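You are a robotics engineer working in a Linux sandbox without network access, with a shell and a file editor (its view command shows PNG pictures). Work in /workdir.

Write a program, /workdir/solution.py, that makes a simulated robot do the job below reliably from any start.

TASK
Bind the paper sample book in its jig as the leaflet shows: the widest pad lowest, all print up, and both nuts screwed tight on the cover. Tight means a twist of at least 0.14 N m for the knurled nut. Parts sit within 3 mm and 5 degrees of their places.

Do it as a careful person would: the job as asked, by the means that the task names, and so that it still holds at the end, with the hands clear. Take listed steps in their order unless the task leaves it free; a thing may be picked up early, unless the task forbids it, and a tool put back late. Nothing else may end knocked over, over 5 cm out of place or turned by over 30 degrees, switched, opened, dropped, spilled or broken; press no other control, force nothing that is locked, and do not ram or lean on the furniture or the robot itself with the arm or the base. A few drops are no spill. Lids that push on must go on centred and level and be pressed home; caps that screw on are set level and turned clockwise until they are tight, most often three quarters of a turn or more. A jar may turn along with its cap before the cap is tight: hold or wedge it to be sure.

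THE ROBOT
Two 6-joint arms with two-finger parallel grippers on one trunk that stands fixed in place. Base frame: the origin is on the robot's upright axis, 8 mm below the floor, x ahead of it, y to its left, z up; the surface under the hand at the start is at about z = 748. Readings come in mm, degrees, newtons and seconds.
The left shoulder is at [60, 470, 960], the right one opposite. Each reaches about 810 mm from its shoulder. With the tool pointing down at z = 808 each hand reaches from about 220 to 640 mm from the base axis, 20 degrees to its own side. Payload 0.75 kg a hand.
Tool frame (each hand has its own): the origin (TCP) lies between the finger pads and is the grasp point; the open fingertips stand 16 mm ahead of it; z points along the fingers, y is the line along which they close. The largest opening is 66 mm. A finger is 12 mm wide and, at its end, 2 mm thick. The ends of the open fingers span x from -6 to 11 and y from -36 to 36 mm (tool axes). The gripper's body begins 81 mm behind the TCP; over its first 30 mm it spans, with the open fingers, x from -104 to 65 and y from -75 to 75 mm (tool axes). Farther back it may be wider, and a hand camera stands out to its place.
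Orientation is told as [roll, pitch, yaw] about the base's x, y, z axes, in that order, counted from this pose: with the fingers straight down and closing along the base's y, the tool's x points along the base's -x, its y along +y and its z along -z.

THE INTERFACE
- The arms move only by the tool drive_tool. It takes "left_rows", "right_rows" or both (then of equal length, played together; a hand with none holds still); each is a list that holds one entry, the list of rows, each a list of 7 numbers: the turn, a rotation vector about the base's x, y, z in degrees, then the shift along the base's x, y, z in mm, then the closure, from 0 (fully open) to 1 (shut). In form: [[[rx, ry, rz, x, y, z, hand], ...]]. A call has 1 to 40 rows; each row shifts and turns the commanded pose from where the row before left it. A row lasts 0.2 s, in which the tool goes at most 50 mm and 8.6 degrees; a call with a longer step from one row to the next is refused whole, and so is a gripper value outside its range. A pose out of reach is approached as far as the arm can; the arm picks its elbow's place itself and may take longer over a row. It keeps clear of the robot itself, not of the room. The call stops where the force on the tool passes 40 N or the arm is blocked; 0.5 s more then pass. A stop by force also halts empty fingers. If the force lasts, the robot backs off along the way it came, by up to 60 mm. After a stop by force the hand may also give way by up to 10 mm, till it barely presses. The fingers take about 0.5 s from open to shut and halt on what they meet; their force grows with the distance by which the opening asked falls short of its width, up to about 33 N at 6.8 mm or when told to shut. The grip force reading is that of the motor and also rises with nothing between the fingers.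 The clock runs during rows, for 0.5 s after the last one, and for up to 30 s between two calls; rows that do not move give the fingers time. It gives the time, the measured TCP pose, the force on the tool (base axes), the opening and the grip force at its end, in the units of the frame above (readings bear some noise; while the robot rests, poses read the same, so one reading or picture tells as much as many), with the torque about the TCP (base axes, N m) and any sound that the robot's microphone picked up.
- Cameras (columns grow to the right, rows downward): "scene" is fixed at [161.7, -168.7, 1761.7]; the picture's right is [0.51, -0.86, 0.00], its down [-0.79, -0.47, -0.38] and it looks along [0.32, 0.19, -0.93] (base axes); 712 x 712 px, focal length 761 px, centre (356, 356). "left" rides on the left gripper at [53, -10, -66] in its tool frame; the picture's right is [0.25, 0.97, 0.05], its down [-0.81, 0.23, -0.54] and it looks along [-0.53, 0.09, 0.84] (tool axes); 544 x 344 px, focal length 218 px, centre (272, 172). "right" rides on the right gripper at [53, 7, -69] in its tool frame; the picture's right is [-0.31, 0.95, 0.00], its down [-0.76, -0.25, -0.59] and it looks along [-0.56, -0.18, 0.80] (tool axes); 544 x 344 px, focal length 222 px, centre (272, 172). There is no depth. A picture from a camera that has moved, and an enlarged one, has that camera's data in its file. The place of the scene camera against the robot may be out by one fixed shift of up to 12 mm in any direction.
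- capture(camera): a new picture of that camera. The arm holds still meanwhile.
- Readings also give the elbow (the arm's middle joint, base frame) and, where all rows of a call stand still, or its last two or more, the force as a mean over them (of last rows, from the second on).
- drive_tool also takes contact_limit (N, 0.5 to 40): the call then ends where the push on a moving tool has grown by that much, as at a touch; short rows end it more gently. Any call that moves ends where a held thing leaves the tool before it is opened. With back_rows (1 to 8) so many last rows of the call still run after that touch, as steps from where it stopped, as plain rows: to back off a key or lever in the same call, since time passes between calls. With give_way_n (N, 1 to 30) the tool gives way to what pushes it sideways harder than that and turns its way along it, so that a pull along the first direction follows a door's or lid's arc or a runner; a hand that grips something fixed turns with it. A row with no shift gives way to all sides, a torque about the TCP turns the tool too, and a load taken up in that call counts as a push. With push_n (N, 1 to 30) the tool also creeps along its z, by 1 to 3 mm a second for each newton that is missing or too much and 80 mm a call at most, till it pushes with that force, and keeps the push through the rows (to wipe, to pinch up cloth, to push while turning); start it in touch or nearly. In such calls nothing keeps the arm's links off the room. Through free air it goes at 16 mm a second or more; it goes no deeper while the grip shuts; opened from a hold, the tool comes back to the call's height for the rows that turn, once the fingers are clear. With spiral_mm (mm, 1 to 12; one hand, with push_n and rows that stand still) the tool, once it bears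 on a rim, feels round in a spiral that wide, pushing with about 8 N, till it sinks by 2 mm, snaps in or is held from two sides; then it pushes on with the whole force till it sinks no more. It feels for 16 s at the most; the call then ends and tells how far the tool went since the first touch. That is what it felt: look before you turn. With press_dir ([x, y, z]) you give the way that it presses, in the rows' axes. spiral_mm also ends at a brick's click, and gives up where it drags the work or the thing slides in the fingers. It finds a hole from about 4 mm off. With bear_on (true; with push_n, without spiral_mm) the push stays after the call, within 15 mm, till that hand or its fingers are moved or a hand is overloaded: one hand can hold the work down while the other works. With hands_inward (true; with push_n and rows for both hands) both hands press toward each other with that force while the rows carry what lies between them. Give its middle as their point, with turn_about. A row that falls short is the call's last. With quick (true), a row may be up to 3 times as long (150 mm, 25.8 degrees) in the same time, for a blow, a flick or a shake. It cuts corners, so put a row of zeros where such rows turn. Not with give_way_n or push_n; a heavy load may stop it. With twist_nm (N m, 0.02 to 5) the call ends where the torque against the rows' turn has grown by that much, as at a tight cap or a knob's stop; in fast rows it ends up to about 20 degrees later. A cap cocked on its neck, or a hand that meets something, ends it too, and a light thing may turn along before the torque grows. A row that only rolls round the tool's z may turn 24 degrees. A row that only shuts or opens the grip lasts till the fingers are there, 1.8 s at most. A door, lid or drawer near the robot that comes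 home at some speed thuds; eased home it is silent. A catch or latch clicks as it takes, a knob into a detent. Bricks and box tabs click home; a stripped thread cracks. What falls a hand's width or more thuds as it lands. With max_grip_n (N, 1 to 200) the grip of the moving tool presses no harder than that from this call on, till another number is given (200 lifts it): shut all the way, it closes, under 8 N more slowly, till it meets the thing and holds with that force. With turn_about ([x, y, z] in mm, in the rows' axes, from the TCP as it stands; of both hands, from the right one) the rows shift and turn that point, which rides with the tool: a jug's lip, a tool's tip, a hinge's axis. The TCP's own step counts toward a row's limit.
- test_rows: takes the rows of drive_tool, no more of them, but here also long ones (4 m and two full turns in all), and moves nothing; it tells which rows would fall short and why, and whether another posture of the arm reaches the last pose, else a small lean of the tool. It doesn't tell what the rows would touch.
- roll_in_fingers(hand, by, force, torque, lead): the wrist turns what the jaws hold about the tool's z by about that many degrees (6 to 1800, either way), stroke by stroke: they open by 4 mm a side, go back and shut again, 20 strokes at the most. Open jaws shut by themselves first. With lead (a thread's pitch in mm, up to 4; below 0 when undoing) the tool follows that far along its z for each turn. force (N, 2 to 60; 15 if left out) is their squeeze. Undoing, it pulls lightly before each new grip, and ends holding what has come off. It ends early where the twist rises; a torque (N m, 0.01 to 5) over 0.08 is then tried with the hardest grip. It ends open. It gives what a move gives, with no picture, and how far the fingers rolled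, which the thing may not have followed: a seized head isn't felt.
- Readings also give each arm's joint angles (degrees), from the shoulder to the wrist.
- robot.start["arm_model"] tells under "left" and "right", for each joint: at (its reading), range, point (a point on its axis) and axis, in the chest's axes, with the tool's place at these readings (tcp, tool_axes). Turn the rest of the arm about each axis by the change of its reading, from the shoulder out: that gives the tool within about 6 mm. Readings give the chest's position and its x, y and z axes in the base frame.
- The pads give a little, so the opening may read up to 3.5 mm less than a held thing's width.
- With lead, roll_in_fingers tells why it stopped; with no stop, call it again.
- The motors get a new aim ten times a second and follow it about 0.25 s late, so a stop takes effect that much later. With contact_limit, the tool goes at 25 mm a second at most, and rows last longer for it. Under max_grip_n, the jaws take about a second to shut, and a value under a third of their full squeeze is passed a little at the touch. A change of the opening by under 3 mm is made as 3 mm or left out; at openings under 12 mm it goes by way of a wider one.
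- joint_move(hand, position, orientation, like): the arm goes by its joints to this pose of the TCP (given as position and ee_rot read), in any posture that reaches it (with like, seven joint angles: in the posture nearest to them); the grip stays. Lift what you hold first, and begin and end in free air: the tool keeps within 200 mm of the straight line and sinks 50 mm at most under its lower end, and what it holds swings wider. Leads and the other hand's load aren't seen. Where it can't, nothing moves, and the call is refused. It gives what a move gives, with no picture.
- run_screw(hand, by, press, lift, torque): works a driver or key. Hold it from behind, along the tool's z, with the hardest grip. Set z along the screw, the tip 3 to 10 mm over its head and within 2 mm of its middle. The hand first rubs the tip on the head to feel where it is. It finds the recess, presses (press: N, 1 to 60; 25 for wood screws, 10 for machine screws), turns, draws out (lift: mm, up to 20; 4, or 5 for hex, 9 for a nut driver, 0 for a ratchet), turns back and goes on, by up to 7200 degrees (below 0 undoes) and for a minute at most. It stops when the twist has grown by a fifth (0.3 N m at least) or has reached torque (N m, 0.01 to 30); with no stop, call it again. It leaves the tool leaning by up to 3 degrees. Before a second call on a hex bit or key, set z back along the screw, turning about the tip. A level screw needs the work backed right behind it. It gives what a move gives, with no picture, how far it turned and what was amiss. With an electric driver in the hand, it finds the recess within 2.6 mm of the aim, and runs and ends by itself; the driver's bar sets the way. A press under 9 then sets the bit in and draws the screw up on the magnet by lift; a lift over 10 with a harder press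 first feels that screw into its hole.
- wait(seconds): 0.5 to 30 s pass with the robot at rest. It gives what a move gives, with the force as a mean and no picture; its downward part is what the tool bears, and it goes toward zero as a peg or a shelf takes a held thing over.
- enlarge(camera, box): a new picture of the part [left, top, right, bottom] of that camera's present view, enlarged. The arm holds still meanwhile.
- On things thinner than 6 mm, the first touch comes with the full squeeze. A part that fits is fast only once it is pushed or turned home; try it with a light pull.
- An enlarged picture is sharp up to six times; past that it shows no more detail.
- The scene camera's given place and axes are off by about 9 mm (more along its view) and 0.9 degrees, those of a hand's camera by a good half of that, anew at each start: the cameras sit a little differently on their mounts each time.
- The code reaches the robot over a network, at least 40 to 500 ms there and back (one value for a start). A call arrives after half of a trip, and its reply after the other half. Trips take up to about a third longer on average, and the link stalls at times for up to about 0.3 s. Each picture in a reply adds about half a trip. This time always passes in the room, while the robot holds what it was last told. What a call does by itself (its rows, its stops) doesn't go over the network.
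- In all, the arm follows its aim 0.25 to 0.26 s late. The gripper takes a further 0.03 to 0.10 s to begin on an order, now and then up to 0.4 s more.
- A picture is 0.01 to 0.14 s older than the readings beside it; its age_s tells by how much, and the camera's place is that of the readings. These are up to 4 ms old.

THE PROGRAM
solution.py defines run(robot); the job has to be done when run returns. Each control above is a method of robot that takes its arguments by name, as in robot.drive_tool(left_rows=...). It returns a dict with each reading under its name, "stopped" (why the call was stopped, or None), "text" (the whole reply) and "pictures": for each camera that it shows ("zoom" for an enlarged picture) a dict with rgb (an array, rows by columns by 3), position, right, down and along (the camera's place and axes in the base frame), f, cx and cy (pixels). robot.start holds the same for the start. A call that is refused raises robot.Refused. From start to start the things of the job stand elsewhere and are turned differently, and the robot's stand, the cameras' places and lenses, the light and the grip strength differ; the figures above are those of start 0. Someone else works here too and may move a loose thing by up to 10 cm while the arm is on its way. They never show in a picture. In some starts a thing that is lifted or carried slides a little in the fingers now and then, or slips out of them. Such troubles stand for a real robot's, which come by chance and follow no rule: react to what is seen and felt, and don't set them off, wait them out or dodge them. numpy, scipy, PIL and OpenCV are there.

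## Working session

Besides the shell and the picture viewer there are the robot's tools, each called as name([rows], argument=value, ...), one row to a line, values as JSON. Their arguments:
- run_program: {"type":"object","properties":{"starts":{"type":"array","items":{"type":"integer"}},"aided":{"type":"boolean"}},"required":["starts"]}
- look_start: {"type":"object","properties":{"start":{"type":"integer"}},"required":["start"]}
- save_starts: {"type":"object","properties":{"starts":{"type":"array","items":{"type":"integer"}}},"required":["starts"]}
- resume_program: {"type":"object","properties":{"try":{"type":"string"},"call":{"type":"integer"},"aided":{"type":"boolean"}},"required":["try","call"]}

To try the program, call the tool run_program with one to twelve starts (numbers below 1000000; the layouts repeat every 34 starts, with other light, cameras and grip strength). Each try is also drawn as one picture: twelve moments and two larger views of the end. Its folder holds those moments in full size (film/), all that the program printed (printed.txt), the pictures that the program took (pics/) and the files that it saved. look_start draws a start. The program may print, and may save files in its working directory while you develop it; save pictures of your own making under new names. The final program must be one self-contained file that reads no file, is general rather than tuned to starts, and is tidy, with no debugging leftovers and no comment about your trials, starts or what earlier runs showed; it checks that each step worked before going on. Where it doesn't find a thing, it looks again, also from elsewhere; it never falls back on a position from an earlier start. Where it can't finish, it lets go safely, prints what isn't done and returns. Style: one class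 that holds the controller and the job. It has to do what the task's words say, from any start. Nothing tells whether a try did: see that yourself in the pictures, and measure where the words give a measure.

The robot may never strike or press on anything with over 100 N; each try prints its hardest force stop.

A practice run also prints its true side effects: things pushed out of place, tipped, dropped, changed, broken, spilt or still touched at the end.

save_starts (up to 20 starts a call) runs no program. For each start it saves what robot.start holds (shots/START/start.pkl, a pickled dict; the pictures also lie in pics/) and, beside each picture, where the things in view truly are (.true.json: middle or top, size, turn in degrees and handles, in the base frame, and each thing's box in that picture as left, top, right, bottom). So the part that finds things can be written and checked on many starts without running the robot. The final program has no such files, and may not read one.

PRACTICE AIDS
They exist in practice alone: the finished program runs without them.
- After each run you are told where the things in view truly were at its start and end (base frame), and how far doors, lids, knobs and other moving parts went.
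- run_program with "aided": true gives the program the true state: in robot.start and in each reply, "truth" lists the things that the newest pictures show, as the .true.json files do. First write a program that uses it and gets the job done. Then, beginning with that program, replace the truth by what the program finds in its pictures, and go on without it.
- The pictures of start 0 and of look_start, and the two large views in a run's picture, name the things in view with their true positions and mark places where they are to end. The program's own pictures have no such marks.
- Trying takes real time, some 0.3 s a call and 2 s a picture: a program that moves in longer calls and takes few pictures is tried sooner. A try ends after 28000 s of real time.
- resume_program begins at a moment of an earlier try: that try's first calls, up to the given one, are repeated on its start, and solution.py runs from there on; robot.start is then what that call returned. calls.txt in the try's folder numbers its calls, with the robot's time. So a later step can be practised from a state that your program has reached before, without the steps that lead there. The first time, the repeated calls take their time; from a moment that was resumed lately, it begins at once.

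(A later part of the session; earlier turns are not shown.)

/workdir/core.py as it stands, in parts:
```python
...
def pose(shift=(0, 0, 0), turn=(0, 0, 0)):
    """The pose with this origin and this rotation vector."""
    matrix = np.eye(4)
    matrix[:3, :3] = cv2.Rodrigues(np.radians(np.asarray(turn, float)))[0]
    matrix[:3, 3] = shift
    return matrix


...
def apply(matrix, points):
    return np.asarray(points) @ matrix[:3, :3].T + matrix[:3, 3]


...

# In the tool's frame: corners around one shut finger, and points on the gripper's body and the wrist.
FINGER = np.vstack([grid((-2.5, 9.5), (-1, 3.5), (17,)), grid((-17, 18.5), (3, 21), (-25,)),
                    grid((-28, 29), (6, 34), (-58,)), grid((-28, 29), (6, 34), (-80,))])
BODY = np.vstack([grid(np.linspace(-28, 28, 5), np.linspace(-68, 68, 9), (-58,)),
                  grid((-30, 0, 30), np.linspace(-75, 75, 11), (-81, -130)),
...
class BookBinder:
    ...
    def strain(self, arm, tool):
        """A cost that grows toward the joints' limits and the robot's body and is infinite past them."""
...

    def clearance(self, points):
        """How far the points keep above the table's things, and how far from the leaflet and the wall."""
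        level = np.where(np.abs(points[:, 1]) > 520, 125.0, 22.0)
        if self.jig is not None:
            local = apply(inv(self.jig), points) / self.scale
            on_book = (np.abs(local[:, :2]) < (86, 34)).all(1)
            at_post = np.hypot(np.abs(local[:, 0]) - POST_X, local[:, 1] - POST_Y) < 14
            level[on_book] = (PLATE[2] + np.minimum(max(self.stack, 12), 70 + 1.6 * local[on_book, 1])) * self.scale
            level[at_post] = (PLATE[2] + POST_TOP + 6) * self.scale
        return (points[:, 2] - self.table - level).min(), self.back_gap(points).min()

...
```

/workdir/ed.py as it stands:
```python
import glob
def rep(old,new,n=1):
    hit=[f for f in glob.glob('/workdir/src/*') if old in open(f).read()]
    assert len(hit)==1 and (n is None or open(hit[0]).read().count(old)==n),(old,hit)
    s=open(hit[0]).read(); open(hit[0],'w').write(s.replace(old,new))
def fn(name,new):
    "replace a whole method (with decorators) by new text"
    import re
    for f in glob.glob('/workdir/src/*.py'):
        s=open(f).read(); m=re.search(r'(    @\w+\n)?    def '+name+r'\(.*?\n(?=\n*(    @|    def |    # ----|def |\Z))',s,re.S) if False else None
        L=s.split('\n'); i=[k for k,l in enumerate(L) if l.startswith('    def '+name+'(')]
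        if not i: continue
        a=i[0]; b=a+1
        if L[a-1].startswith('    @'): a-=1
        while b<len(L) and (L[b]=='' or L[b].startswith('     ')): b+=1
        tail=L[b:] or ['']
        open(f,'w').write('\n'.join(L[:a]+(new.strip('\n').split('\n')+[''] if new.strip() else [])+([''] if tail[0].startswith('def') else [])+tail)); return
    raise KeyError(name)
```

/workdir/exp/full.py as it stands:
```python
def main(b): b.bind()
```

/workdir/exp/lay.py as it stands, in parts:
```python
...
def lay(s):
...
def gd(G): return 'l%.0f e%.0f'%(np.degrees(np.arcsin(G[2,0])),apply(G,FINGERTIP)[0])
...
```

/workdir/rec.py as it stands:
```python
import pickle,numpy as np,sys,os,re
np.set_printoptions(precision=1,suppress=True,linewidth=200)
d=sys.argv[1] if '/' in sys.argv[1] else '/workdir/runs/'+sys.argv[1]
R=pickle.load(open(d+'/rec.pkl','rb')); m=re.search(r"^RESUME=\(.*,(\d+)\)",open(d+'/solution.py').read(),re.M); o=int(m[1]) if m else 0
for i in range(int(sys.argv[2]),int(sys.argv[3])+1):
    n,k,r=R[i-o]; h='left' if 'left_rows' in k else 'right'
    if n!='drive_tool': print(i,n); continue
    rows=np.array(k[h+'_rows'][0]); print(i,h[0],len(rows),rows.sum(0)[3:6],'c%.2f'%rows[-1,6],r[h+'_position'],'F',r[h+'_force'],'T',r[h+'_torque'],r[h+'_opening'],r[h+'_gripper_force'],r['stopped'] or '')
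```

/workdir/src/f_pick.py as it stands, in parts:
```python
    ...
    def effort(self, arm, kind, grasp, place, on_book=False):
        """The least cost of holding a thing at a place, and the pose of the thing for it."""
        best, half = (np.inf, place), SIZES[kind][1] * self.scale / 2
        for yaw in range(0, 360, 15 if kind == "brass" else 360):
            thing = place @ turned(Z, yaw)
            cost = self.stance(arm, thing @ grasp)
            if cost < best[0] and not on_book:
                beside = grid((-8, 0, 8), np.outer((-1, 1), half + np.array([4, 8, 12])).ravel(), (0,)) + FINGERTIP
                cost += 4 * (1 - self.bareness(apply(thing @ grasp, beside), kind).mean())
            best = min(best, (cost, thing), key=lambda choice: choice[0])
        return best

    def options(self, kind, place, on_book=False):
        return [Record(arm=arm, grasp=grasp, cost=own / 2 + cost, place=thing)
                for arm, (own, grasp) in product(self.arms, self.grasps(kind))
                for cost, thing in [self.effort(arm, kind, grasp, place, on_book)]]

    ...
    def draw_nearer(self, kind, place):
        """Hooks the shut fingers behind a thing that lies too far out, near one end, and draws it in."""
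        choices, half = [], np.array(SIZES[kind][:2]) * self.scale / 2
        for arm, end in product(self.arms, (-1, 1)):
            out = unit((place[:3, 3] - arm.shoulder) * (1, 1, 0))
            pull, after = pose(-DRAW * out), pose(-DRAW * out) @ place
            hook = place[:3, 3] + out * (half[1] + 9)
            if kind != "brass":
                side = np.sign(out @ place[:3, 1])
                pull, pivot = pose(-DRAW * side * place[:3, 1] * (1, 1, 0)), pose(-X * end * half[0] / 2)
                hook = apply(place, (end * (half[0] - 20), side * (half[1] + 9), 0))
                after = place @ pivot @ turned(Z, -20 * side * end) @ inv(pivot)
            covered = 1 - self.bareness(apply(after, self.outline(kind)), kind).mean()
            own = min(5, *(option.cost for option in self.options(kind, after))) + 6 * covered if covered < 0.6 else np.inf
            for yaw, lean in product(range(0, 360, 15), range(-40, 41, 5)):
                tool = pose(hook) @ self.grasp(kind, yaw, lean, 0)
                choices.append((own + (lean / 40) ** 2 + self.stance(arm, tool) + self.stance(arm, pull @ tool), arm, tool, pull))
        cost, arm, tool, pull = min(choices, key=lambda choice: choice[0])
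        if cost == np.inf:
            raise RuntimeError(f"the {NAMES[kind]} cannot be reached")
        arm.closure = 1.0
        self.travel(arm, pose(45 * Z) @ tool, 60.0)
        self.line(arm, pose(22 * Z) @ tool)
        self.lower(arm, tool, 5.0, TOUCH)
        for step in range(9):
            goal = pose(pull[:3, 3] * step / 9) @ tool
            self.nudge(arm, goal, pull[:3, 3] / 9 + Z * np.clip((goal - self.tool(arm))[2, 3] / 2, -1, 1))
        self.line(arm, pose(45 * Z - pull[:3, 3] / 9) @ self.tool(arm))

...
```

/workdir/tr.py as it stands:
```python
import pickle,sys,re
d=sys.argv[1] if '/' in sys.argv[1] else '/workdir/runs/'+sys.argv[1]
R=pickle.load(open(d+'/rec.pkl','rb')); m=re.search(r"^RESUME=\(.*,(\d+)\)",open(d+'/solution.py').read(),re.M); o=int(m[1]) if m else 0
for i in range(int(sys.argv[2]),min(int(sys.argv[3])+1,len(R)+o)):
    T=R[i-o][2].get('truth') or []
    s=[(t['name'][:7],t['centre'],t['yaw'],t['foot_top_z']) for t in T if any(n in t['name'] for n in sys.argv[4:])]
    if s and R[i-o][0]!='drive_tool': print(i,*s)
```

```bash
cd /workdir; awk '/PLAN green/{f=1} f' runs/040_start20/log.txt | head -75 | cut -c1-190
```

```text
[153 299s] PLAN green [438.89 219.64 753.91   1.2  -10.03 145.67] left lean 30 e 27 flip 0 cost 2.33 direct
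[156 304s]   fit 52 pick share 1.00 hits 136 moved [-0.14 -0.06  0.06  0.03 -0.09  0.02]
[158 306s]   fit 53 pick share 1.00 hits 136 moved [-0.    0.01 -0.36 -0.02  0.06 -0.01]
[167 318s]   fit 54 measure_held share 0.92 hits 114 moved [ 0.92  0.13  0.27  0.25 -0.27 -0.38]
[167 318s]   fit 55 measure_held share 0.92 hits 114 moved [ 0.93  0.13  0.27  0.26 -0.27 -0.38]
[167 318s] PICK green True 45.5 [-0.81  0.13  3.71  0.26  0.   -0.44]
[169 324s]      holes [  0.5  -24.37  22.9    0.5  -24.8   22.41] lag2 1.57 Fz -0.8 follow
[170 324s] POST [0.8 1. ]
[171 324s] POST [0.7 1. ]
[171 324s] POSTS [-1.09  0.62  0.01  0.    0.   -0.05]
[172 326s]      holes [ 0.12 -1.56 20.92  0.12 -1.88 20.47] lag2 0.89 Fz 0.4 follow
[173 326s]   fit 56 measure_held share 0.55 hits 68 moved [-0.19 -0.76  0.43 -0.53 -2.88  0.69]
[173 326s]   fit 57 measure_held share 0.96 hits 119 moved [ 0.47 -0.34 -3.03 -1.07 -5.61  0.25]
[174 328s]      holes [-0.65 -2.49 15.28 -0.65 -2.34 15.19] lag2 -0.89 Fz -0.2 follow
[175 329s]      holes [-0.35 -0.93 12.4  -0.35 -0.81 12.14] lag2 0.03 Fz 0.2 lower
[176 330s]      holes [ 0.01 -0.75 11.09  0.01 -0.41 11.02] lag2 -0.58 Fz 0.3 lower
[177 332s]      holes [ 2.93  2.   21.39  2.92  1.69 22.94] lag2 -0.90 Fz 2.8 lower
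[178 333s]      holes [ 1.32  0.32 18.14  1.32 -0.04 18.79] lag2 -1.75 Fz 2.8 lower
[179 334s]      holes [ 0.26 -0.77 12.95  0.26 -0.95 13.05] lag2 -2.42 Fz 2.1 lower
[180 336s]      holes [ 0.62 -0.41 14.54  0.62 -0.85 14.82] lag2 -2.89 Fz 4.1 lower
[181 337s]      holes [-2.11  0.59 10.37 -2.11  0.45 10.1 ] lag2 -0.55 Fz 2.4 lower
[182 338s]      holes [-2.01  0.39  4.61 -2.02  1.07  4.18] lag2 -4.81 Fz 3.7 lower
[183 339s]      holes [-0.15 -1.14  3.82 -0.15 -1.1   3.74] lag2 -5.15 Fz 3.0 lower
[184 341s]      holes [-0.15 -1.14  3.82 -0.15 -1.1   3.74] lag2 -5.46 Fz 3.0 lower
[185 342s]      holes [-0.28 -0.97  1.72 -0.28 -0.95  1.64] lag2 -5.68 Fz 2.9 lower
[186 343s]      holes [ 0.55  0.11  5.61  0.55 -0.12  5.89] lag2 -5.72 Fz 2.7 lower
[187 344s]      holes [ 0.55  0.11  5.61  0.55 -0.12  5.89] lag2 -5.84 Fz 3.1 lower
[188 346s]      holes [1.52 1.21 5.51 1.52 1.07 6.34] lag2 -6.11 Fz 4.0 lower
[189 347s]      holes [-0.4  -1.11 -7.09 -0.41 -1.74 -7.17] lag2 -3.97 Fz 1.3 lower
[190 347s]   fit 58 measure_held share 0.98 hits 121 moved [0.07 0.06 0.01 0.11 0.09 0.04]
[190 347s]   fit 59 measure_held share 0.98 hits 121 moved [0.07 0.06 0.01 0.11 0.09 0.04]
[190 347s] ENGAGED True
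[191 349s]      holes [-0.1  -0.87 -3.84 -0.1  -1.14 -4.08] lag2 -4.50 Fz 2.3 lower
[192 350s]      holes [-0.08  1.55 -0.3  -0.08  1.34 -0.17] lag2 -4.79 Fz 3.1 lower
   !! 193 drive_tool None ['left hand out of reach, approached as far as the arm can: row 1 (row 1: joint 2 at its end (1 is at the shoulder); short by 4.0 mm and 1.0 degrees)']
[193 351s]      holes [-0.08  1.55 -0.3  -0.08  1.34 -0.17] lag2 0.39 Fz 2.7 lower
[194 351s]   fit 60 measure_held share 0.97 hits 120 moved [ 0.02 -0.02 -0.08 -0.18 -0.08 -0.02]
[194 351s]   fit 61 measure_held share 0.97 hits 120 moved [ 0.02 -0.02 -0.08 -0.19 -0.08 -0.02]
[195 353s]      holes [-0.78 -0.41 -6.1  -0.78 -0.19 -6.36] lag2 1.57 Fz -0.2 follow
[196 354s]      holes [-0.52 -0.68 -7.7  -0.52 -0.66 -7.97] lag2 0.63 Fz 0.9 lower
[197 354s]   fit 62 measure_held share 0.95 hits 117 moved [ 0.04  0.07  0.35  0.79 -0.04 -0.02]
[197 354s]   fit 63 measure_held share 0.95 hits 117 moved [ 0.04  0.07  0.35  0.79 -0.04 -0.02]
[198 355s]      holes [-0.24 -0.56 -7.2  -0.24 -0.49 -7.03] lag2 -1.24 Fz 1.1 lower
[199 357s]      holes [ 0.04 -0.14 -8.69  0.03 -0.56 -7.64] lag2 -3.26 Fz 5.4 lower
[200 358s]      holes [-1.88  1.33 -3.01 -1.88  1.05 -2.15] lag2 -0.91 Fz 2.1 lower
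[201 359s]      holes [-0.3   0.4  -9.62 -0.31 -0.03 -8.39] lag2 -5.55 Fz 10.9 lower
[202 359s]   fit 64 measure_held share 0.96 hits 118 moved [ 0.06  0.17  0.86  0.9   0.69 -0.29]
[202 359s]   fit 65 measure_held share 0.96 hits 118 moved [ 0.06  0.17  0.86  0.91  0.69 -0.29]
[203 361s]      holes [-4.92 -0.49  3.34 -4.93  0.43  2.78] lag2 0.36 Fz 1.0 follow
[204 362s]      holes [ 1.73  6.47 31.7   1.68  6.49 34.9 ] lag2 -1.41 Fz 6.1 lower
[205 362s]   fit 66 measure_held share 0.99 hits 122 moved [-0.03 -0.01 -0.05  0.12 -0.23  0.03]
[205 362s]   fit 67 measure_held share 0.99 hits 122 moved [-0.03 -0.   -0.05  0.12 -0.23  0.03]
[206 364s]      holes [-21.32 -18.36   1.12 -21.7  -18.1   -7.76] lag2 -0.01 Fz -1.0 follow
[207 364s]   fit 68 measure_held share 0.99 hits 122 moved [-0.02  0.   -0.02 -0.1  -0.24 -0.01]
[207 364s]   fit 69 measure_held share 0.99 hits 122 moved [-0.02  0.   -0.02 -0.1  -0.24 -0.01]
[208 366s]      holes [-6.08 -4.41  9.53 -6.09 -4.23  8.38] lag2 -2.92 Fz 2.4 lower
[209 366s]   fit 70 measure_held share 0.98 hits 120 moved [-0.01  0.01  0.02  0.13  0.   -0.  ]
[209 366s]   fit 71 measure_held share 0.98 hits 120 moved [-0.01  0.01  0.02  0.13  0.   -0.  ]
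[210 368s]      holes [-8.66 -7.83 31.76 -8.68 -7.82 29.71] lag2 -0.88 Fz 2.9 follow
[211 369s]      holes [-6.9  -4.48 23.43 -6.91 -4.29 22.08] lag2 -2.23 Fz 2.7 lower
[212 370s]      holes [-2.6  -1.27 28.76 -2.6  -1.18 29.55] lag2 -5.00 Fz 3.9 lower
[213 372s]      holes [-8.24 -6.21  1.69 -8.27 -6.67 -0.72] lag2 -6.64 Fz 4.3 lower
[214 372s]   fit 72 measure_held share 0.95 hits 116 moved [ 0.1  -0.06 -0.58  0.05 -1.55  0.22]
[214 372s]   fit 73 measure_held share 0.95 hits 116 moved [ 0.1  -0.06 -0.58  0.05 -1.55  0.22]
[215 373s]      holes [-7.97 -6.07 -0.7  -7.97 -5.9  -0.17] lag2 -10.56 Fz 6.2 lower
[216 374s]      holes [-9.72 -6.3  -0.96 -9.72 -7.37 -0.23] lag2 -17.75 Fz 6.4 lower
[217 376s]      holes [-28.31 -22.94 -26.73 -28.39 -22.79 -30.88] lag2 -28.06 Fz -2.9 lower
[218 376s]   fit 74 measure_held share 0.98 hits 119 moved [0.01 0.01 0.45 0.36 0.62 0.02]
[218 376s]   fit 75 measure_held share 0.97 hits 118 moved [0.01 0.01 0.45 0.36 0.62 0.02]
[219 377s]      holes [-49.91 -47.76 -30.92 -49.96 -48.75 -33.97] lag2 -48.54 Fz -3.1 lower
[220 377s]   fit 76 measure_held share 0.97 hits 118 moved [ 0.   -0.02 -0.02 -0.1   0.01 -0.  ]
[220 377s]   fit 77 measure_held share 0.97 hits 118 moved [ 0.   -0.02 -0.02 -0.1   0.01 -0.  ]
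[221 379s]      holes [-119.46 -115.22  -32.33 -119.6  -111.76  -36.44] lag2 -82.46 Fz -3.7 lower
   !! 222 drive_tool None ["left hand out of reach, approached as far as the arm can: row 7 (row 7: the arm would meet the robot's body; short by 28.0 mm and 1.0 degrees)"]
[222 381s]      holes [-271.87 -266.41  -34.97 -273.78 -247.4   -40.22] lag2 -0.02 Fz -2.9 lower
```

```bash
cd /workdir; awk '/PLAN brass/{f=1} f' runs/040_start22/log.txt | grep -v " fit " | head -60 | cut -c1-230; python3 rec.py 040_start22 500 510; python3 tr.py 040_start22 440 520 nut board | cut -c1-250 | tail -8
```

```text
[431 644s] PLAN brass [379.68 -59.11 742.45   0.32   0.06   0.  ] left lean 22 e 0 flip 0 cost 0.32 direct
[446 675s] PICK brass True 19.4 [ 0.32 -0.27  0.35 -0.05  0.31 -0.28]
[457 690s] TOUCH -1.2 F8
[460 693s] POST [ 1.5 -0.9]
[460 693s] POSTS [ 1.29 -1.18  0.01  0.    0.    0.  ]
[461 695s]      holes [-0.21  1.04 22.27] lag2 0.54 Fz 0.1 follow
[463 697s]      holes [-1.44  2.15 12.76] lag2 0.03 Fz 2.3 follow
[464 698s]      holes [ 0.06  2.12 10.74] lag2 -0.09 Fz 2.2 lower
[465 699s]      holes [-1.56  2.13  4.94] lag2 0.04 Fz -0.3 lower
[466 700s]      holes [-0.74  0.65  2.53] lag2 0.19 Fz 0.7 lower
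[467 701s]      holes [-0.21 -1.14  1.52] lag2 0.11 Fz 2.7 lower
[468 703s]      holes [ 0.2  -4.06  0.57] lag2 0.05 Fz 2.2 lower
[469 704s]      holes [ 0.68 -3.92  0.44] lag2 -0.14 Fz 5.1 lower
[470 705s]      holes [-0.03 -1.35  0.34] lag2 0.01 Fz 8.8 lower
[471 706s]      holes [-1.29  1.9  -2.59] lag2 -0.06 Fz 0.6 follow
[472 708s]      holes [-3.89  3.44 13.15] lag2 3.06 Fz -6.4 follow
[473 709s]      holes [-1.08  1.46 18.61] lag2 3.13 Fz -5.5 follow
[475 712s]      holes [-0.96  3.32 11.3 ] lag2 0.41 Fz -1.7 follow
[476 713s]      holes [ 1.09 -0.28 11.47] lag2 0.26 Fz -0.6 lower
[477 714s]      holes [1.52 0.12 9.3 ] lag2 0.13 Fz 0.6 lower
[478 715s]      holes [1.08 0.82 7.11] lag2 0.09 Fz 0.0 lower
[479 716s]      holes [0.86 1.3  3.31] lag2 0.11 Fz 2.3 lower
[480 718s]      holes [0.89 1.41 2.81] lag2 0.11 Fz 2.1 lower
[481 719s]      holes [0.74 1.44 2.81] lag2 0.11 Fz 2.3 lower
[482 720s]      holes [0.71 1.52 2.39] lag2 0.14 Fz 1.5 lower
[483 721s]      holes [0.6  1.78 2.29] lag2 0.19 Fz 1.8 lower
[484 722s]      holes [0.81 1.84 1.39] lag2 0.05 Fz 2.7 lower
[485 724s]      holes [3.09 0.44 1.38] lag2 -0.20 Fz 6.7 lower
[486 725s]      holes [1.84 2.48 0.57] lag2 -0.29 Fz 1.2 follow
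[487 727s]      holes [-0.51  5.31 17.62] lag2 2.69 Fz -6.1 follow
[488 728s]      holes [-1.34  2.94 18.65] lag2 2.87 Fz -5.7 follow
[490 731s]      holes [ 0.37  2.21 10.82] lag2 0.50 Fz -1.8 follow
[491 732s]      holes [0.33 1.51 9.81] lag2 0.49 Fz -0.1 lower
[492 733s]      holes [0.65 1.09 7.9 ] lag2 0.53 Fz 0.6 lower
[493 734s]      holes [ 2.95 -1.5   6.34] lag2 0.53 Fz 1.0 lower
[494 736s]      holes [ 3.25 -0.96  5.14] lag2 0.45 Fz 1.6 lower
[495 737s]      holes [ 2.46 -0.    3.27] lag2 0.51 Fz 1.5 lower
[496 738s]      holes [2.22 0.35 2.78] lag2 0.64 Fz 3.0 lower
[497 739s]      holes [1.59 1.13 2.  ] lag2 0.68 Fz 1.2 lower
[498 740s]      holes [2.03 1.55 0.9 ] lag2 0.69 Fz 8.9 lower
[499 742s]      holes [1.89 1.62 0.89] lag2 0.64 Fz 4.9 lower
[500 743s]      holes [1.96 1.46 0.69] lag2 0.36 Fz 9.1 lower
[501 744s]      holes [1.53 2.22 0.11] lag2 2.64 Fz -1.7 follow
[502 746s]      holes [-0.42  4.37 16.08] lag2 3.52 Fz -6.1 follow
   !! 507 drive_tool stopped in row 3 (left hand): the held thing left the tool; the commanded pose is now the measured one []
[508 754s] TOUCH 1.6 F0
[511 757s] POST None
[511 757s] POSTS [ 0. -0.  0.  0.  0.  0.]
[512 758s]      holes [ 2.08 -1.89 29.59] lag2 -0.65 Fz 0.2 follow
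[512 758s] ENGAGED False
[521 770s] SEAT brass None
[526 778s] PLAN brass [325.25 151.58 742.33  -0.2    0.35  -0.  ] left lean 12 e 0 flip 0 cost 0.04 direct
[540 795s] PICK brass True 19.1 [-0.79 -0.25  0.93 -0.26  0.51  0.03]
   !! 549 drive_tool stopped in row 3 (left hand): the held thing left the tool; the commanded pose is now the measured one []
[550 813s] TOUCH -5.0 F-0
[553 815s] POST None
[553 815s] POSTS [ 0.  0.  0.  0.  0. -0.]
[554 817s]      holes [ 0.17  3.73 28.95] lag2 -0.38 Fz 0.7 follow
[554 817s] ENGAGED False
[563 828s] SEAT brass None
500 l 3 [-0.9 -1.5 -3. ] c1.00 [473.3, 108.0, 827.0] F [8.7, 1.9, 9.1] T [0.22, 0.14, -0.02] 19.1 24.1 
501 l 4 [13.3  9.2 21.2] c1.00 [472.8, 108.4, 826.5] F [9.7, -7.8, -1.7] T [0.02, 0.12, -0.22] 19.2 23.9 
502 l 5 [-0.7 -1.2 26.7] c1.00 [470.8, 109.8, 842.4] F [-0.7, -0.2, -6.1] T [-0.02, -0.1, 0.02] 19.1 24.0 
503 l 8 [ -7.3 -23.4 -11.1] c1.00 [471.9, 93.3, 854.4] F [-6.5, 10.1, 0.7] T [0.09, 0.1, 0.0] 19.2 24.3 
504 enlarge
505 l 5 [ -1.3  -4.5 -27.7] c1.00 [483.7, 100.6, 837.7] F [-4.1, 18.9, 7.0] T [0.29, 0.18, -0.11] 19.1 23.9 
506 l 3 [-10.1 -11.3  -2.9] c1.00 [485.0, 99.6, 836.5] F [-2.2, 23.5, 8.4] T [0.46, -0.11, -0.07] 19.2 23.9 
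507 l 3 [-11.3  -5.7  -1.3] c1.00 [446.0, 62.9, 821.7] F [-2.4, 2.3, 0.3] T [0.0, -0.1, 0.03] 0.0 18.7 stopped in row 3 (left hand): the held thing left the tool; the commanded pose is now the measured one
508 l 6 [ 5.7 -3.2 55.4] c1.00 [449.5, 59.7, 857.0] F [0.0, -0.6, -4.3] T [-0.12, -0.1, 0.0] 0.0 19.2 
509 capture
510 l 9 [  9.5  46.8 -12.9] c1.00 [460.2, 105.6, 858.0] F [4.7, -4.5, -1.7] T [-0.07, 0.01, 0.04] 0.0 19.4 
474 ('knurled', [327.0, 151.0, 749.0], 125.0, [742.0, 755.0]) ('knurled', [474.0, 110.0, 826.0], 18.0, [817.0, 835.0]) ('back bo', [464.0, 63.0, 789.0], -92.0, [750.0, 828.0])
489 ('knurled', [327.0, 151.0, 749.0], 125.0, [742.0, 755.0]) ('knurled', [474.0, 111.0, 827.0], 23.0, [818.0, 837.0]) ('back bo', [468.0, 64.0, 790.0], -89.0, [750.0, 830.0])
504 ('knurled', [327.0, 151.0, 749.0], 125.0, [742.0, 755.0]) ('knurled', [476.0, 97.0, 836.0], 24.0, [826.0, 846.0]) ('back bo', [471.0, 52.0, 795.0], -90.0, [750.0, 841.0])
509 ('knurled', [327.0, 151.0, 749.0], 125.0, [742.0, 755.0]) ('knurled', [578.0, 98.0, 752.0], 89.0, [740.0, 765.0]) ('back bo', [548.0, 48.0, 768.0], -92.0, [742.0, 794.0])
511 ('knurled', [327.0, 151.0, 749.0], 125.0, [742.0, 755.0]) ('knurled', [578.0, 98.0, 752.0], 89.0, [740.0, 765.0]) ('back bo', [548.0, 48.0, 768.0], -92.0, [742.0, 794.0])
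517 ('knurled', [327.0, 151.0, 749.0], 125.0, [742.0, 755.0]) ('knurled', [578.0, 98.0, 752.0], 89.0, [740.0, 765.0]) ('back bo', [548.0, 48.0, 768.0], -92.0, [742.0, 794.0])
518 ('knurled', [327.0, 151.0, 749.0], 125.0, [742.0, 755.0]) ('knurled', [578.0, 98.0, 752.0], 89.0, [740.0, 765.0]) ('back bo', [548.0, 48.0, 768.0], -92.0, [742.0, 794.0])
520 ('knurled', [327.0, 151.0, 749.0], 125.0, [742.0, 755.0]) ('knurled', [578.0, 98.0, 752.0], 89.0, [740.0, 765.0]) ('back bo', [548.0, 48.0, 768.0], -92.0, [742.0, 794.0])
```

```bash
cd /workdir; awk '/FASTENED/{f=1} f' runs/040_start23/log.txt | head -36 | cut -c1-170; python3 rec.py 040_start23 780 787; python3 tr.py 040_start23 755 955 nut | cut -c1-200 | uniq -f1 | head -12
```

```text
[745 1299s] FASTENED -55.0
[750 1309s]   fit 183 measure share 1.00 hits 144 moved [-1.52  0.53  1.07  1.39 -0.18 -0.  ]
[750 1309s] PLAN brass [318.48 -21.47 743.78   1.39  -0.18  -0.  ] right lean 20 e 0 flip 0 cost 0.18 direct
[755 1328s]   fit 184 pick share 0.99 hits 79 moved [0.16 0.31 0.22 0.89 0.8  0.  ]
[757 1330s]   fit 185 pick share 0.97 hits 78 moved [ 0.14 -0.05 -0.1   0.28 -0.09  0.  ]
[766 1342s]   fit 186 measure_held share 0.97 hits 78 moved [ 0.16  0.4   0.36 -0.04  0.07 -0.  ]
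[766 1342s]   fit 187 measure_held share 0.97 hits 78 moved [ 0.16  0.4   0.37 -0.04  0.07 -0.  ]
[766 1342s] PICK brass True 19.4 [ 0.17  0.4   2.35 -0.34 -0.06  0.28]
[768 1352s]   fit 188 measure_held share 0.78 hits 60 moved [ 1.8   0.33  0.65  1.71 -8.43  0.01]
[768 1352s]   fit 189 measure_held share 0.78 hits 60 moved [ 1.82  0.36  0.77  2.01 -8.45  0.  ]
[773 1360s] TOUCH -0.5 F13
[776 1365s] POST [1.3 1.2]
[776 1365s] POSTS [ 1.6   0.75  0.    0.    0.   -0.  ]
[777 1367s]      holes [-0.44 -1.5  21.99] lag2 0.42 Fz -1.5 follow
[778 1367s]   fit 190 measure_held share 0.93 hits 67 moved [ 0.69  0.06  2.8   0.51 -7.15  0.  ]
[778 1367s]   fit 191 measure_held share 0.94 hits 68 moved [ 0.67  0.03  2.83  0.36 -6.95 -0.  ]
[779 1369s]      holes [-22.73 -12.64  -3.71] lag2 -0.09 Fz 0.6 follow
[780 1371s]      holes [-7.66 -3.72  8.87] lag2 -1.57 Fz 3.2 lower
[781 1372s]      holes [-4.52 -2.47 11.71] lag2 -2.91 Fz 3.7 lower
[782 1374s]      holes [-4.41 -2.36 11.7 ] lag2 -4.21 Fz 4.9 lower
[783 1375s]      holes [-3.51 -3.21 11.66] lag2 -6.21 Fz 4.9 lower
[784 1376s]      holes [-7.51 -5.68 -8.5 ] lag2 -8.84 Fz 7.9 lower
[784 1376s] ENGAGED True
[793 1392s]   fit 194 check_seat share 0.24 hits 36 moved [-0.74 -0.8  -3.91 -4.23 -4.76 -0.  ]
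[793 1392s] SEAT brass None
[798 1401s]   fit 195 measure share 0.15 hits 23 moved [ 0.73 -2.04 -1.89  0.05 -0.36 -0.  ]
[803 1409s]   fit 196 measure share 0.16 hits 24 moved [ 0.94 -2.08 -2.62  0.09 -0.14  0.  ]
[808 1417s]   fit 197 measure share 0.14 hits 21 moved [ 0.37 -1.55 -1.2   0.05  0.04  0.  ]
[815 1438s]   fit 198 measure share 0.14 hits 22 moved [ 0.02  1.36 -2.01 -0.06  0.25  0.  ]
[820 1446s]   fit 199 measure share 0.21 hits 31 moved [ 0.03  1.47 -2.26  0.34  0.19 -0.  ]
[825 1454s]   fit 200 measure share 0.24 hits 36 moved [ 0.15  2.98 -2.23  0.13  0.25 -0.  ]
[830 1462s]   fit 201 measure share 0.12 hits 17 moved [ 0.26 -2.24 -1.42  0.    0.88 -0.  ]
[835 1469s]   fit 202 measure share 0.15 hits 22 moved [ 1.05 -2.04  0.33  0.59 -0.41 -0.  ]
[840 1477s]   fit 203 measure share 0.15 hits 22 moved [ 0.25 -2.38 -1.21  0.62 -0.01 -0.  ]
[845 1485s]   fit 204 measure share 0.11 hits 17 moved [ 1.64  0.17 -3.44 -0.56 -0.14 -0.  ]
[850 1493s]   fit 205 measure share 0.16 hits 24 moved [ 1.92 -2.36 -0.85 -1.13 -0.39 -0.  ]
780 r 3 [9.5 9.9 0. ] c1.00 [473.5, -20.7, 833.7] F [-6.2, -6.3, 3.2] T [0.13, -0.08, 0.0] 19.4 20.5 
781 r 3 [ 1.8  1.4 -0.3] c1.00 [475.9, -18.8, 836.5] F [-3.5, -3.6, 3.7] T [-0.09, 0.05, 0.0] 19.4 21.0 
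782 r 3 [-0.  -0.2 -0.4] c1.00 [476.0, -18.7, 836.5] F [-4.3, -3.8, 4.9] T [-0.15, 0.12, -0.02] 19.4 21.2 
783 r 3 [-0.3 -0.5 -0.5] c1.00 [477.0, -19.2, 836.4] F [-2.8, -3.6, 4.9] T [-0.07, 0.15, 0.01] 19.4 21.4 
784 r 3 [-1.3 -0.5 -3.5] c1.00 [474.3, -22.3, 816.3] F [7.0, 7.3, 7.9] T [-0.1, 0.1, 0.0] 19.4 20.9 
785 r 3 [0.6 0.6 1.8] c1.00 [474.3, -22.5, 816.2] F [6.7, 6.5, 8.6] T [-0.11, 0.08, -0.03] 19.4 21.0 
786 r 2 [0. 0. 0.] c0.50 [474.4, -22.3, 817.7] F [-7.5, -9.0, 0.2] T [0.11, -0.11, 0.02] 32.3 0.1 
787 r 7 [-13.7 -15.1  31.6] c0.50 [459.5, -38.3, 838.1] F [-2.3, -2.4, -1.7] T [0.07, -0.12, 0.0] 32.3 0.1 
755 ('knurled', [319.0, -18.0, 751.0], -114.0, [744.0, 757.0]) ('knurled', [481.0, 90.0, 803.0], 14.0, [797.0, 810.0])
766 ('knurled', [317.0, -19.0, 791.0], -116.0, [784.0, 798.0]) ('knurled', [481.0, 90.0, 803.0], 14.0, [797.0, 810.0])
768 ('knurled', [485.0, 9.0, 834.0], 127.0, [828.0, 841.0]) ('knurled', [481.0, 90.0, 803.0], 14.0, [797.0, 810.0])
774 ('knurled', [483.0, 8.0, 830.0], 125.0, [823.0, 837.0]) ('knurled', [482.0, 90.0, 803.0], 15.0, [797.0, 810.0])
776 ('knurled', [473.0, -37.0, 834.0], 123.0, [826.0, 841.0]) ('knurled', [482.0, 90.0, 803.0], 15.0, [797.0, 810.0])
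778 ('knurled', [487.0, -15.0, 835.0], 122.0, [828.0, 843.0]) ('knurled', [482.0, 90.0, 803.0], 15.0, [797.0, 810.0])
789 ('knurled', [481.0, -22.0, 805.0], 123.0, [794.0, 816.0]) ('knurled', [482.0, 90.0, 803.0], 15.0, [797.0, 810.0])
```

```bash
cd /workdir
for x in "19 80 92" "19 104 113" "22 82 93" "15 82 92" "23 266 277"; do set -- $x; awk -F'[][ ]' -v a=$2 -v b=$3 '$2>=a-8&&$2<=b' runs/040_start$1/log.txt | grep -E "PLAN|pick|PICK|held" | cut -c1-150; python3 rec.py 040_start$1 $2 $3 | grep -v enlarge | cut -c1-130; echo; done 2>&1 | head -90
```

```text
[88 183s] PLAN blue [ 442.39 -140.63  753.13  -16.69    0.      1.76] right lean 5 e 18 flip 0 cost 3.27 [ 600.   -400.    743.86    0.      0.    121
[91 194s]   fit 25 pick share 0.16 hits 19 moved [ 1.77  4.62 -0.42 -0.38  1.28  0.14]
[91 194s] PICK blue False 65.5 
80 capture
81 l 12 [69.7  9.4  3.2] c0.00 [566.3, 384.7, 1030.8] F [-11.1, 1.3, -5.3] T [0.03, -0.15, 0.03] 65.8 0.1 
82 capture
83 l 21 [-270.   126.6   74.1] c0.00 [299.2, 513.2, 1111.4] F [4.0, 0.0, 3.1] T [0.05, 0.05, -0.03] 65.8 0.1 
84 r 20 [ 130.2  342.8 -178.2] c0.00 [424.9, -172.6, 930.2] F [-5.3, -3.2, -0.2] T [-0.03, -0.02, -0.01] 65.5 0.0 
85 capture
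87 r 12 [  7.8  71.1 -52.3] c0.00 [432.4, -101.4, 873.8] F [-4.0, -3.3, -0.9] T [0.04, -0.04, -0.01] 65.5 0.1 
89 r 35 [ 19.  -18.8 -65.1] c0.00 [452.6, -118.6, 817.5] F [0.3, 0.8, 2.3] T [-0.1, 0.14, -0.04] 65.5 0.1 
90 r 4 [ 2.7  4.  13.3] c0.00 [452.5, -118.3, 817.6] F [-3.6, -3.6, -0.5] T [0.18, -0.09, -0.01] 65.5 0.0 
92 r 10 [ 4.4 13.2 95.5] c0.00 [460.8, -101.4, 917.5] F [4.1, 3.4, 2.4] T [-0.11, 0.15, -0.04] 65.5 0.1 

[98 204s] PLAN blue [ 416.04 -122.55  744.84    0.38    0.24    1.43] right lean 20 e 18 flip 1 cost 4.51 direct
[101 212s]   fit 32 pick share 1.00 hits 89 moved [-0.22 -0.19 -0.37 -0.49 -0.06  0.05]
[103 213s]   fit 33 pick share 1.00 hits 84 moved [ 0.04 -0.08 -0.05  0.07  0.03  0.02]
[112 225s] PICK blue False 66.0 
104 r 3 [ 0.1  0.5 -5. ] c0.00 [442.2, -117.6, 784.5] F [-3.0, -1.8, 1.7] T [-0.02, 0.16, 0.05] 65.5 0.1 
105 r 3 [ 0.9  0.9 -5. ] c0.00 [442.6, -117.1, 778.9] F [5.1, 2.7, 9.7] T [-0.53, 0.26, 0.0] 66.0 0.3 
106 r 3 [ 0.7  0.6 -5. ] c0.00 [443.2, -116.7, 779.0] F [-8.2, -7.1, 8.8] T [-0.37, 0.23, -0.04] 66.0 1.1 
107 r 3 [ 1.3 -5.7 -2.6] c0.00 [443.6, -116.7, 779.2] F [4.3, 4.4, 17.3] T [-0.91, 0.25, -0.08] 65.8 0.7 
108 r 3 [-0.6  3.2  9.3] c0.00 [443.4, -117.0, 779.3] F [-0.1, 0.3, 8.6] T [-0.3, -0.11, 0.06] 65.5 0.1 
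109 r 2 [0. 0. 0.] c1.00 [445.1, -119.3, 779.3] F [2.1, 0.8, 1.4] T [-0.13, 0.11, 0.05] 0.0 17.1 
110 r 3 [ 1.1 -0.2  2.2] c1.00 [445.4, -119.1, 780.4] F [-9.2, -6.9, 1.4] T [0.06, -0.16, -0.03] 0.0 16.5 
111 r 2 [0. 0. 0.] c0.00 [445.4, -119.1, 780.4] F [-3.3, -1.1, 1.9] T [-0.1, 0.07, 0.01] 66.0 0.2 
112 r 6 [ 3.6  1.3 65.2] c0.00 [444.4, -120.0, 821.7] F [0.6, 0.2, -3.7] T [0.12, -0.13, -0.06] 66.0 0.2 
113 r 10 [-24.7   8.3  95.9] c0.00 [424.3, -108.4, 922.7] F [11.7, 6.9, 0.0] T [-0.05, 0.12, 0.14] 66.0 0.1 

[89 197s] PLAN blue [ 560.24 -292.8   750.29  -16.08    5.91  -41.12] right lean 20 e 0 flip 0 cost 2.89 [ 400.   -300.    741.57    0.      0.    116
[92 214s]   fit 25 pick share 0.09 hits 10 moved [ 1.21  0.77 -0.01  0.14  0.16 -0.7 ]
[92 214s] PICK blue False 66.0 
82 l 12 [70.8 11.   3.6] c0.00 [571.2, 378.8, 1029.9] F [-11.2, 2.5, -5.5] T [-0.02, -0.13, 0.02] 66.0 0.0 
83 capture
84 l 21 [-274.9  133.3   76.9] c0.00 [297.8, 512.6, 1110.3] F [4.8, -0.5, 4.4] T [-0.04, 0.13, 0.03] 66.0 0.1 
85 r 21 [ 246.6  172.8 -200.7] c0.00 [539.0, -341.5, 905.7] F [-1.1, -0.2, 0.0] T [0.01, 0.14, 0.13] 66.0 0.1 
86 capture
88 r 9 [  9.3  58.7 -47.9] c0.00 [550.7, -281.6, 854.7] F [1.6, 0.3, 1.5] T [0.02, 0.17, 0.04] 66.0 0.0 
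90 r 31 [ 18.    9.8 -48.1] c0.00 [569.2, -271.7, 813.8] F [1.3, 1.8, 2.2] T [-0.04, 0.16, -0.05] 66.0 0.0 
91 r 5 [ 6.3  3.9 26.7] c0.00 [570.9, -270.5, 817.6] F [7.5, 3.8, -3.1] T [-0.09, 0.08, -0.05] 66.0 0.1 
93 r 12 [-19.6  -3.5  92.8] c0.00 [554.9, -270.1, 916.3] F [9.4, 5.8, -0.5] T [-0.07, 0.14, -0.05] 66.0 0.0 

[88 188s] PLAN blue [375.6   57.66 744.02   1.32  -0.7  -78.74] left lean 15 e 9 flip 0 cost 0.26 direct
[91 194s]   fit 26 pick share 0.28 hits 33 moved [-0.   -3.94  0.66 -0.2  -0.37  0.09]
[91 194s] PICK blue False 65.9 
82 l 12 [69.2  9.1  2.8] c0.00 [567.9, 383.8, 1034.1] F [-10.9, 1.6, -5.4] T [0.03, -0.23, 0.01] 65.9 0.1 
83 capture
84 l 18 [-223.7 -318.1 -114.5] c0.00 [343.0, 67.5, 915.0] F [0.4, -1.0, 0.2] T [-0.09, 0.03, 0.02] 65.9 0.0 
85 capture
87 l 31 [ 49.1 -16.4 -56.2] c0.00 [390.6, 52.1, 860.7] F [0.8, -1.1, 0.8] T [0.11, 0.08, -0.1] 65.9 0.0 
89 l 16 [-17.3   3.9 -56.1] c0.00 [374.2, 54.9, 812.4] F [0.5, -1.0, 3.7] T [0.19, 0.1, -0.07] 65.9 0.0 
90 l 4 [ 3.6 -4.6 19.9] c0.00 [375.3, 55.0, 812.4] F [5.1, -6.0, -2.1] T [0.11, 0.13, -0.02] 65.9 0.1 
92 l 10 [-9.1 22.6 93.2] c0.00 [367.3, 73.8, 911.8] F [2.3, -2.2, -1.1] T [-0.03, -0.13, 0.0] 65.9 0.0 

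[258 457s]   fit 95 measure_held share 0.84 hits 87 moved [ 0.03 -0.05  0.07 -0.32 -0.05  0.01]
[258 457s]   fit 96 measure_held share 0.84 hits 87 moved [ 0.03 -0.05  0.07 -0.31 -0.06  0.01]
[273 488s] PLAN pink [ 554.33 -157.18  742.39    0.34   -0.54 -109.68] right lean 30 e 9 flip 1 cost 0.66 direct
[276 494s]   fit 106 pick share 0.03 hits 4 moved [-0.36 -6.04  0.04  0.07 -0.07 -1.35]
[276 494s] PICK pink False 65.0 
268 l 27 [-103.9  495.6  210.8] c0.00 [298.7, 512.4, 1111.0] F [5.8, 0.1, 4.3] T [0.05, 0.1, 0.01] 65.4 0.1 
269 r 21 [ 243.6  302.4 -187.3] c0.00 [536.3, -214.2, 916.6] F [-6.5, -2.1, -0.5] T [-0.06, 0.15, 0.09] 65.0 0.1 
270 capture
272 r 13 [ 15.6  80.6 -50.1] c0.00 [552.0, -133.1, 863.2] F [-7.5, -4.9, -1.4] T [0.12, -0.13, -0.07] 65.0 0.1 
274 r 12 [ -3.  -41.1 -61.4] c0.00 [550.7, -170.5, 813.3] F [1.7, 1.0, 1.8] T [0.0, 0.12, 0.13] 65.0 0.0 
275 r 5 [ 5.4  0.3 25. ] c0.00 [550.8, -171.7, 815.2] F [7.4, 4.1, -3.2] T [0.0, 0.08, 0.04] 65.0 0.1 
277 r 10 [-11.5   3.6  91.9] c0.00 [542.6, -169.5, 911.2] F [-3.6, -0.9, -3.0] T [0.1, -0.07, -0.08] 65.0 0.1 
```

```bash
cd /workdir; cat exp/plans.py; cat > /tmp/e5.py <<'E'
from ed import *
rep('''    def clearance(self, points):
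        """How far the points keep above the table's things, and how far from the leaflet and the wall."""
        level = np.where(np.abs(points[:, 1]) > 520, 125.0, 22.0)''','''    def clearance(self, points, loose=22.0):
        """How far the points keep above the book and loose things this high, and from the leaflet and the wall."""
        level = np.where(np.abs(points[:, 1]) > 520, 125.0, loose)''')
rep("(86, 34)","(84, 32)")
fn('stance','''
    def stance(self, arm, tool, opening=None):
        """The cost of coming down to a pose of the tool; with an opening, the fingers have to miss the book."""
        cost = self.strain(arm, tool)
        gap = min(self.clearance(apply(tool, BODY))) if cost < np.inf else 0
        if gap > 2 and opening is not None:
            fingers = np.vstack([(FINGER_SKIN + Y * opening / 2) * (1, side, 1) for side in (-1, 1)])
            gap = min(gap, 6 + self.clearance(apply(tool, fingers), -50.0)[0])
        return max(cost, self.strain(arm, pose(50 * Z) @ tool)) + np.exp(1 - gap / 6) if gap > 2 else np.inf
''')
rep("            cost = self.stance(arm, thing @ grasp)\n","            cost = self.stance(arm, thing @ grasp, None if on_book else 2 * half + 12)\n")
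rep("self.stance(arm, tool) + self.stance(arm, pull @ tool), arm, tool, pull))","self.stance(arm, tool, 0) + self.stance(arm, pull @ tool, 0),\n                                arm, tool, pull))")
rep('''BODY = np.vstack(''','''FINGER_SKIN = np.linspace(*np.linspace(FINGER[:4], FINGER[8:12], 10).reshape(-1, 2, 2, 3).swapaxes(0, 1), 5).reshape(-1, 3)
BODY = np.vstack(''')
rep("corners around one shut finger, and points on the gripper's body and the wrist.","corners around one shut finger, points on it, and points on the gripper's body and the wrist.")
E
PYTHONPATH=$PYTHONPATH:/workdir python3 /tmp/e5.py; sed -i 's/gap = min(gap, 6 + self.clearance/gap = min(gap, self.clearance/' src/f_pick.py; ./build.sh exp/full.py
cat > exp/lay3.py <<'E'
from lay import *
import time
for s in range(34):
    b,P=lay(s)
    if not b: continue
    o=[]
    for k,p in P:
        l=(inv(b.jig)@p)[:2,3]
        if abs(l[0])<(140 if k=='brass' else 200) and abs(l[1])<130:
            b.stack={'blue':4,'green':14,'yellow':24,'pink':34,'dark':44,'brass':48}[k]; O=b.options(k,p); m=min(O,key=lambda o:o.cost)
            if m.cost>1.2: o.append('%s %s %s %.1f %s'%(k,l.round(),m.arm.name[0],m.cost,gd(m.grasp)))
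    if o: print(s,' | '.join(o))
E
export PYTHONPATH=$PYTHONPATH:exp; time python3 exp/lay3.py
```

```text
from lay import *
import time
for s in [int(a) for a in sys.argv[1:]] or range(34):
    b,P=lay(s)
    if not b: continue
    out=[]; t=time.time()
    for k,place in P:
        b.stack=4+10*list(SIZES).index(k) if k!='brass' else 48
        try: p=b.plan(k,place,b.seat(k,-55*(k=='brass'))); out+=['%s %s %.1f%s'%(k[:2],p.take.arm.name[0],p.cost,'' if p.direct else '*')]*int(p.cost>3)
        except ZeroDivisionError as e: out.append(k+' FAIL %s starts %d'%(to_vector(place)[[0,1,5]],sum(o.cost<np.inf for o in b.options(k,place))))
    print(s,'%.0fs'%(time.time()-t),' | '.join(sorted(out)))
14 dark [81. 80.] r 1.5 l30 e-54
15 pink [105.  94.] l inf l-35 e-63
24 brass [-14.  94.] r 1.4 l28 e0
25 brass [-0. 70.] l inf l-40 e0
28 brass [ 15. 106.] l 3.0 l30 e0
29 yellow [-170.   77.] l inf l-35 e-63
30 brass [39. 67.] l inf l-40 e0
real	0m18.464s
user	0m18.485s
sys	0m0.152s
```

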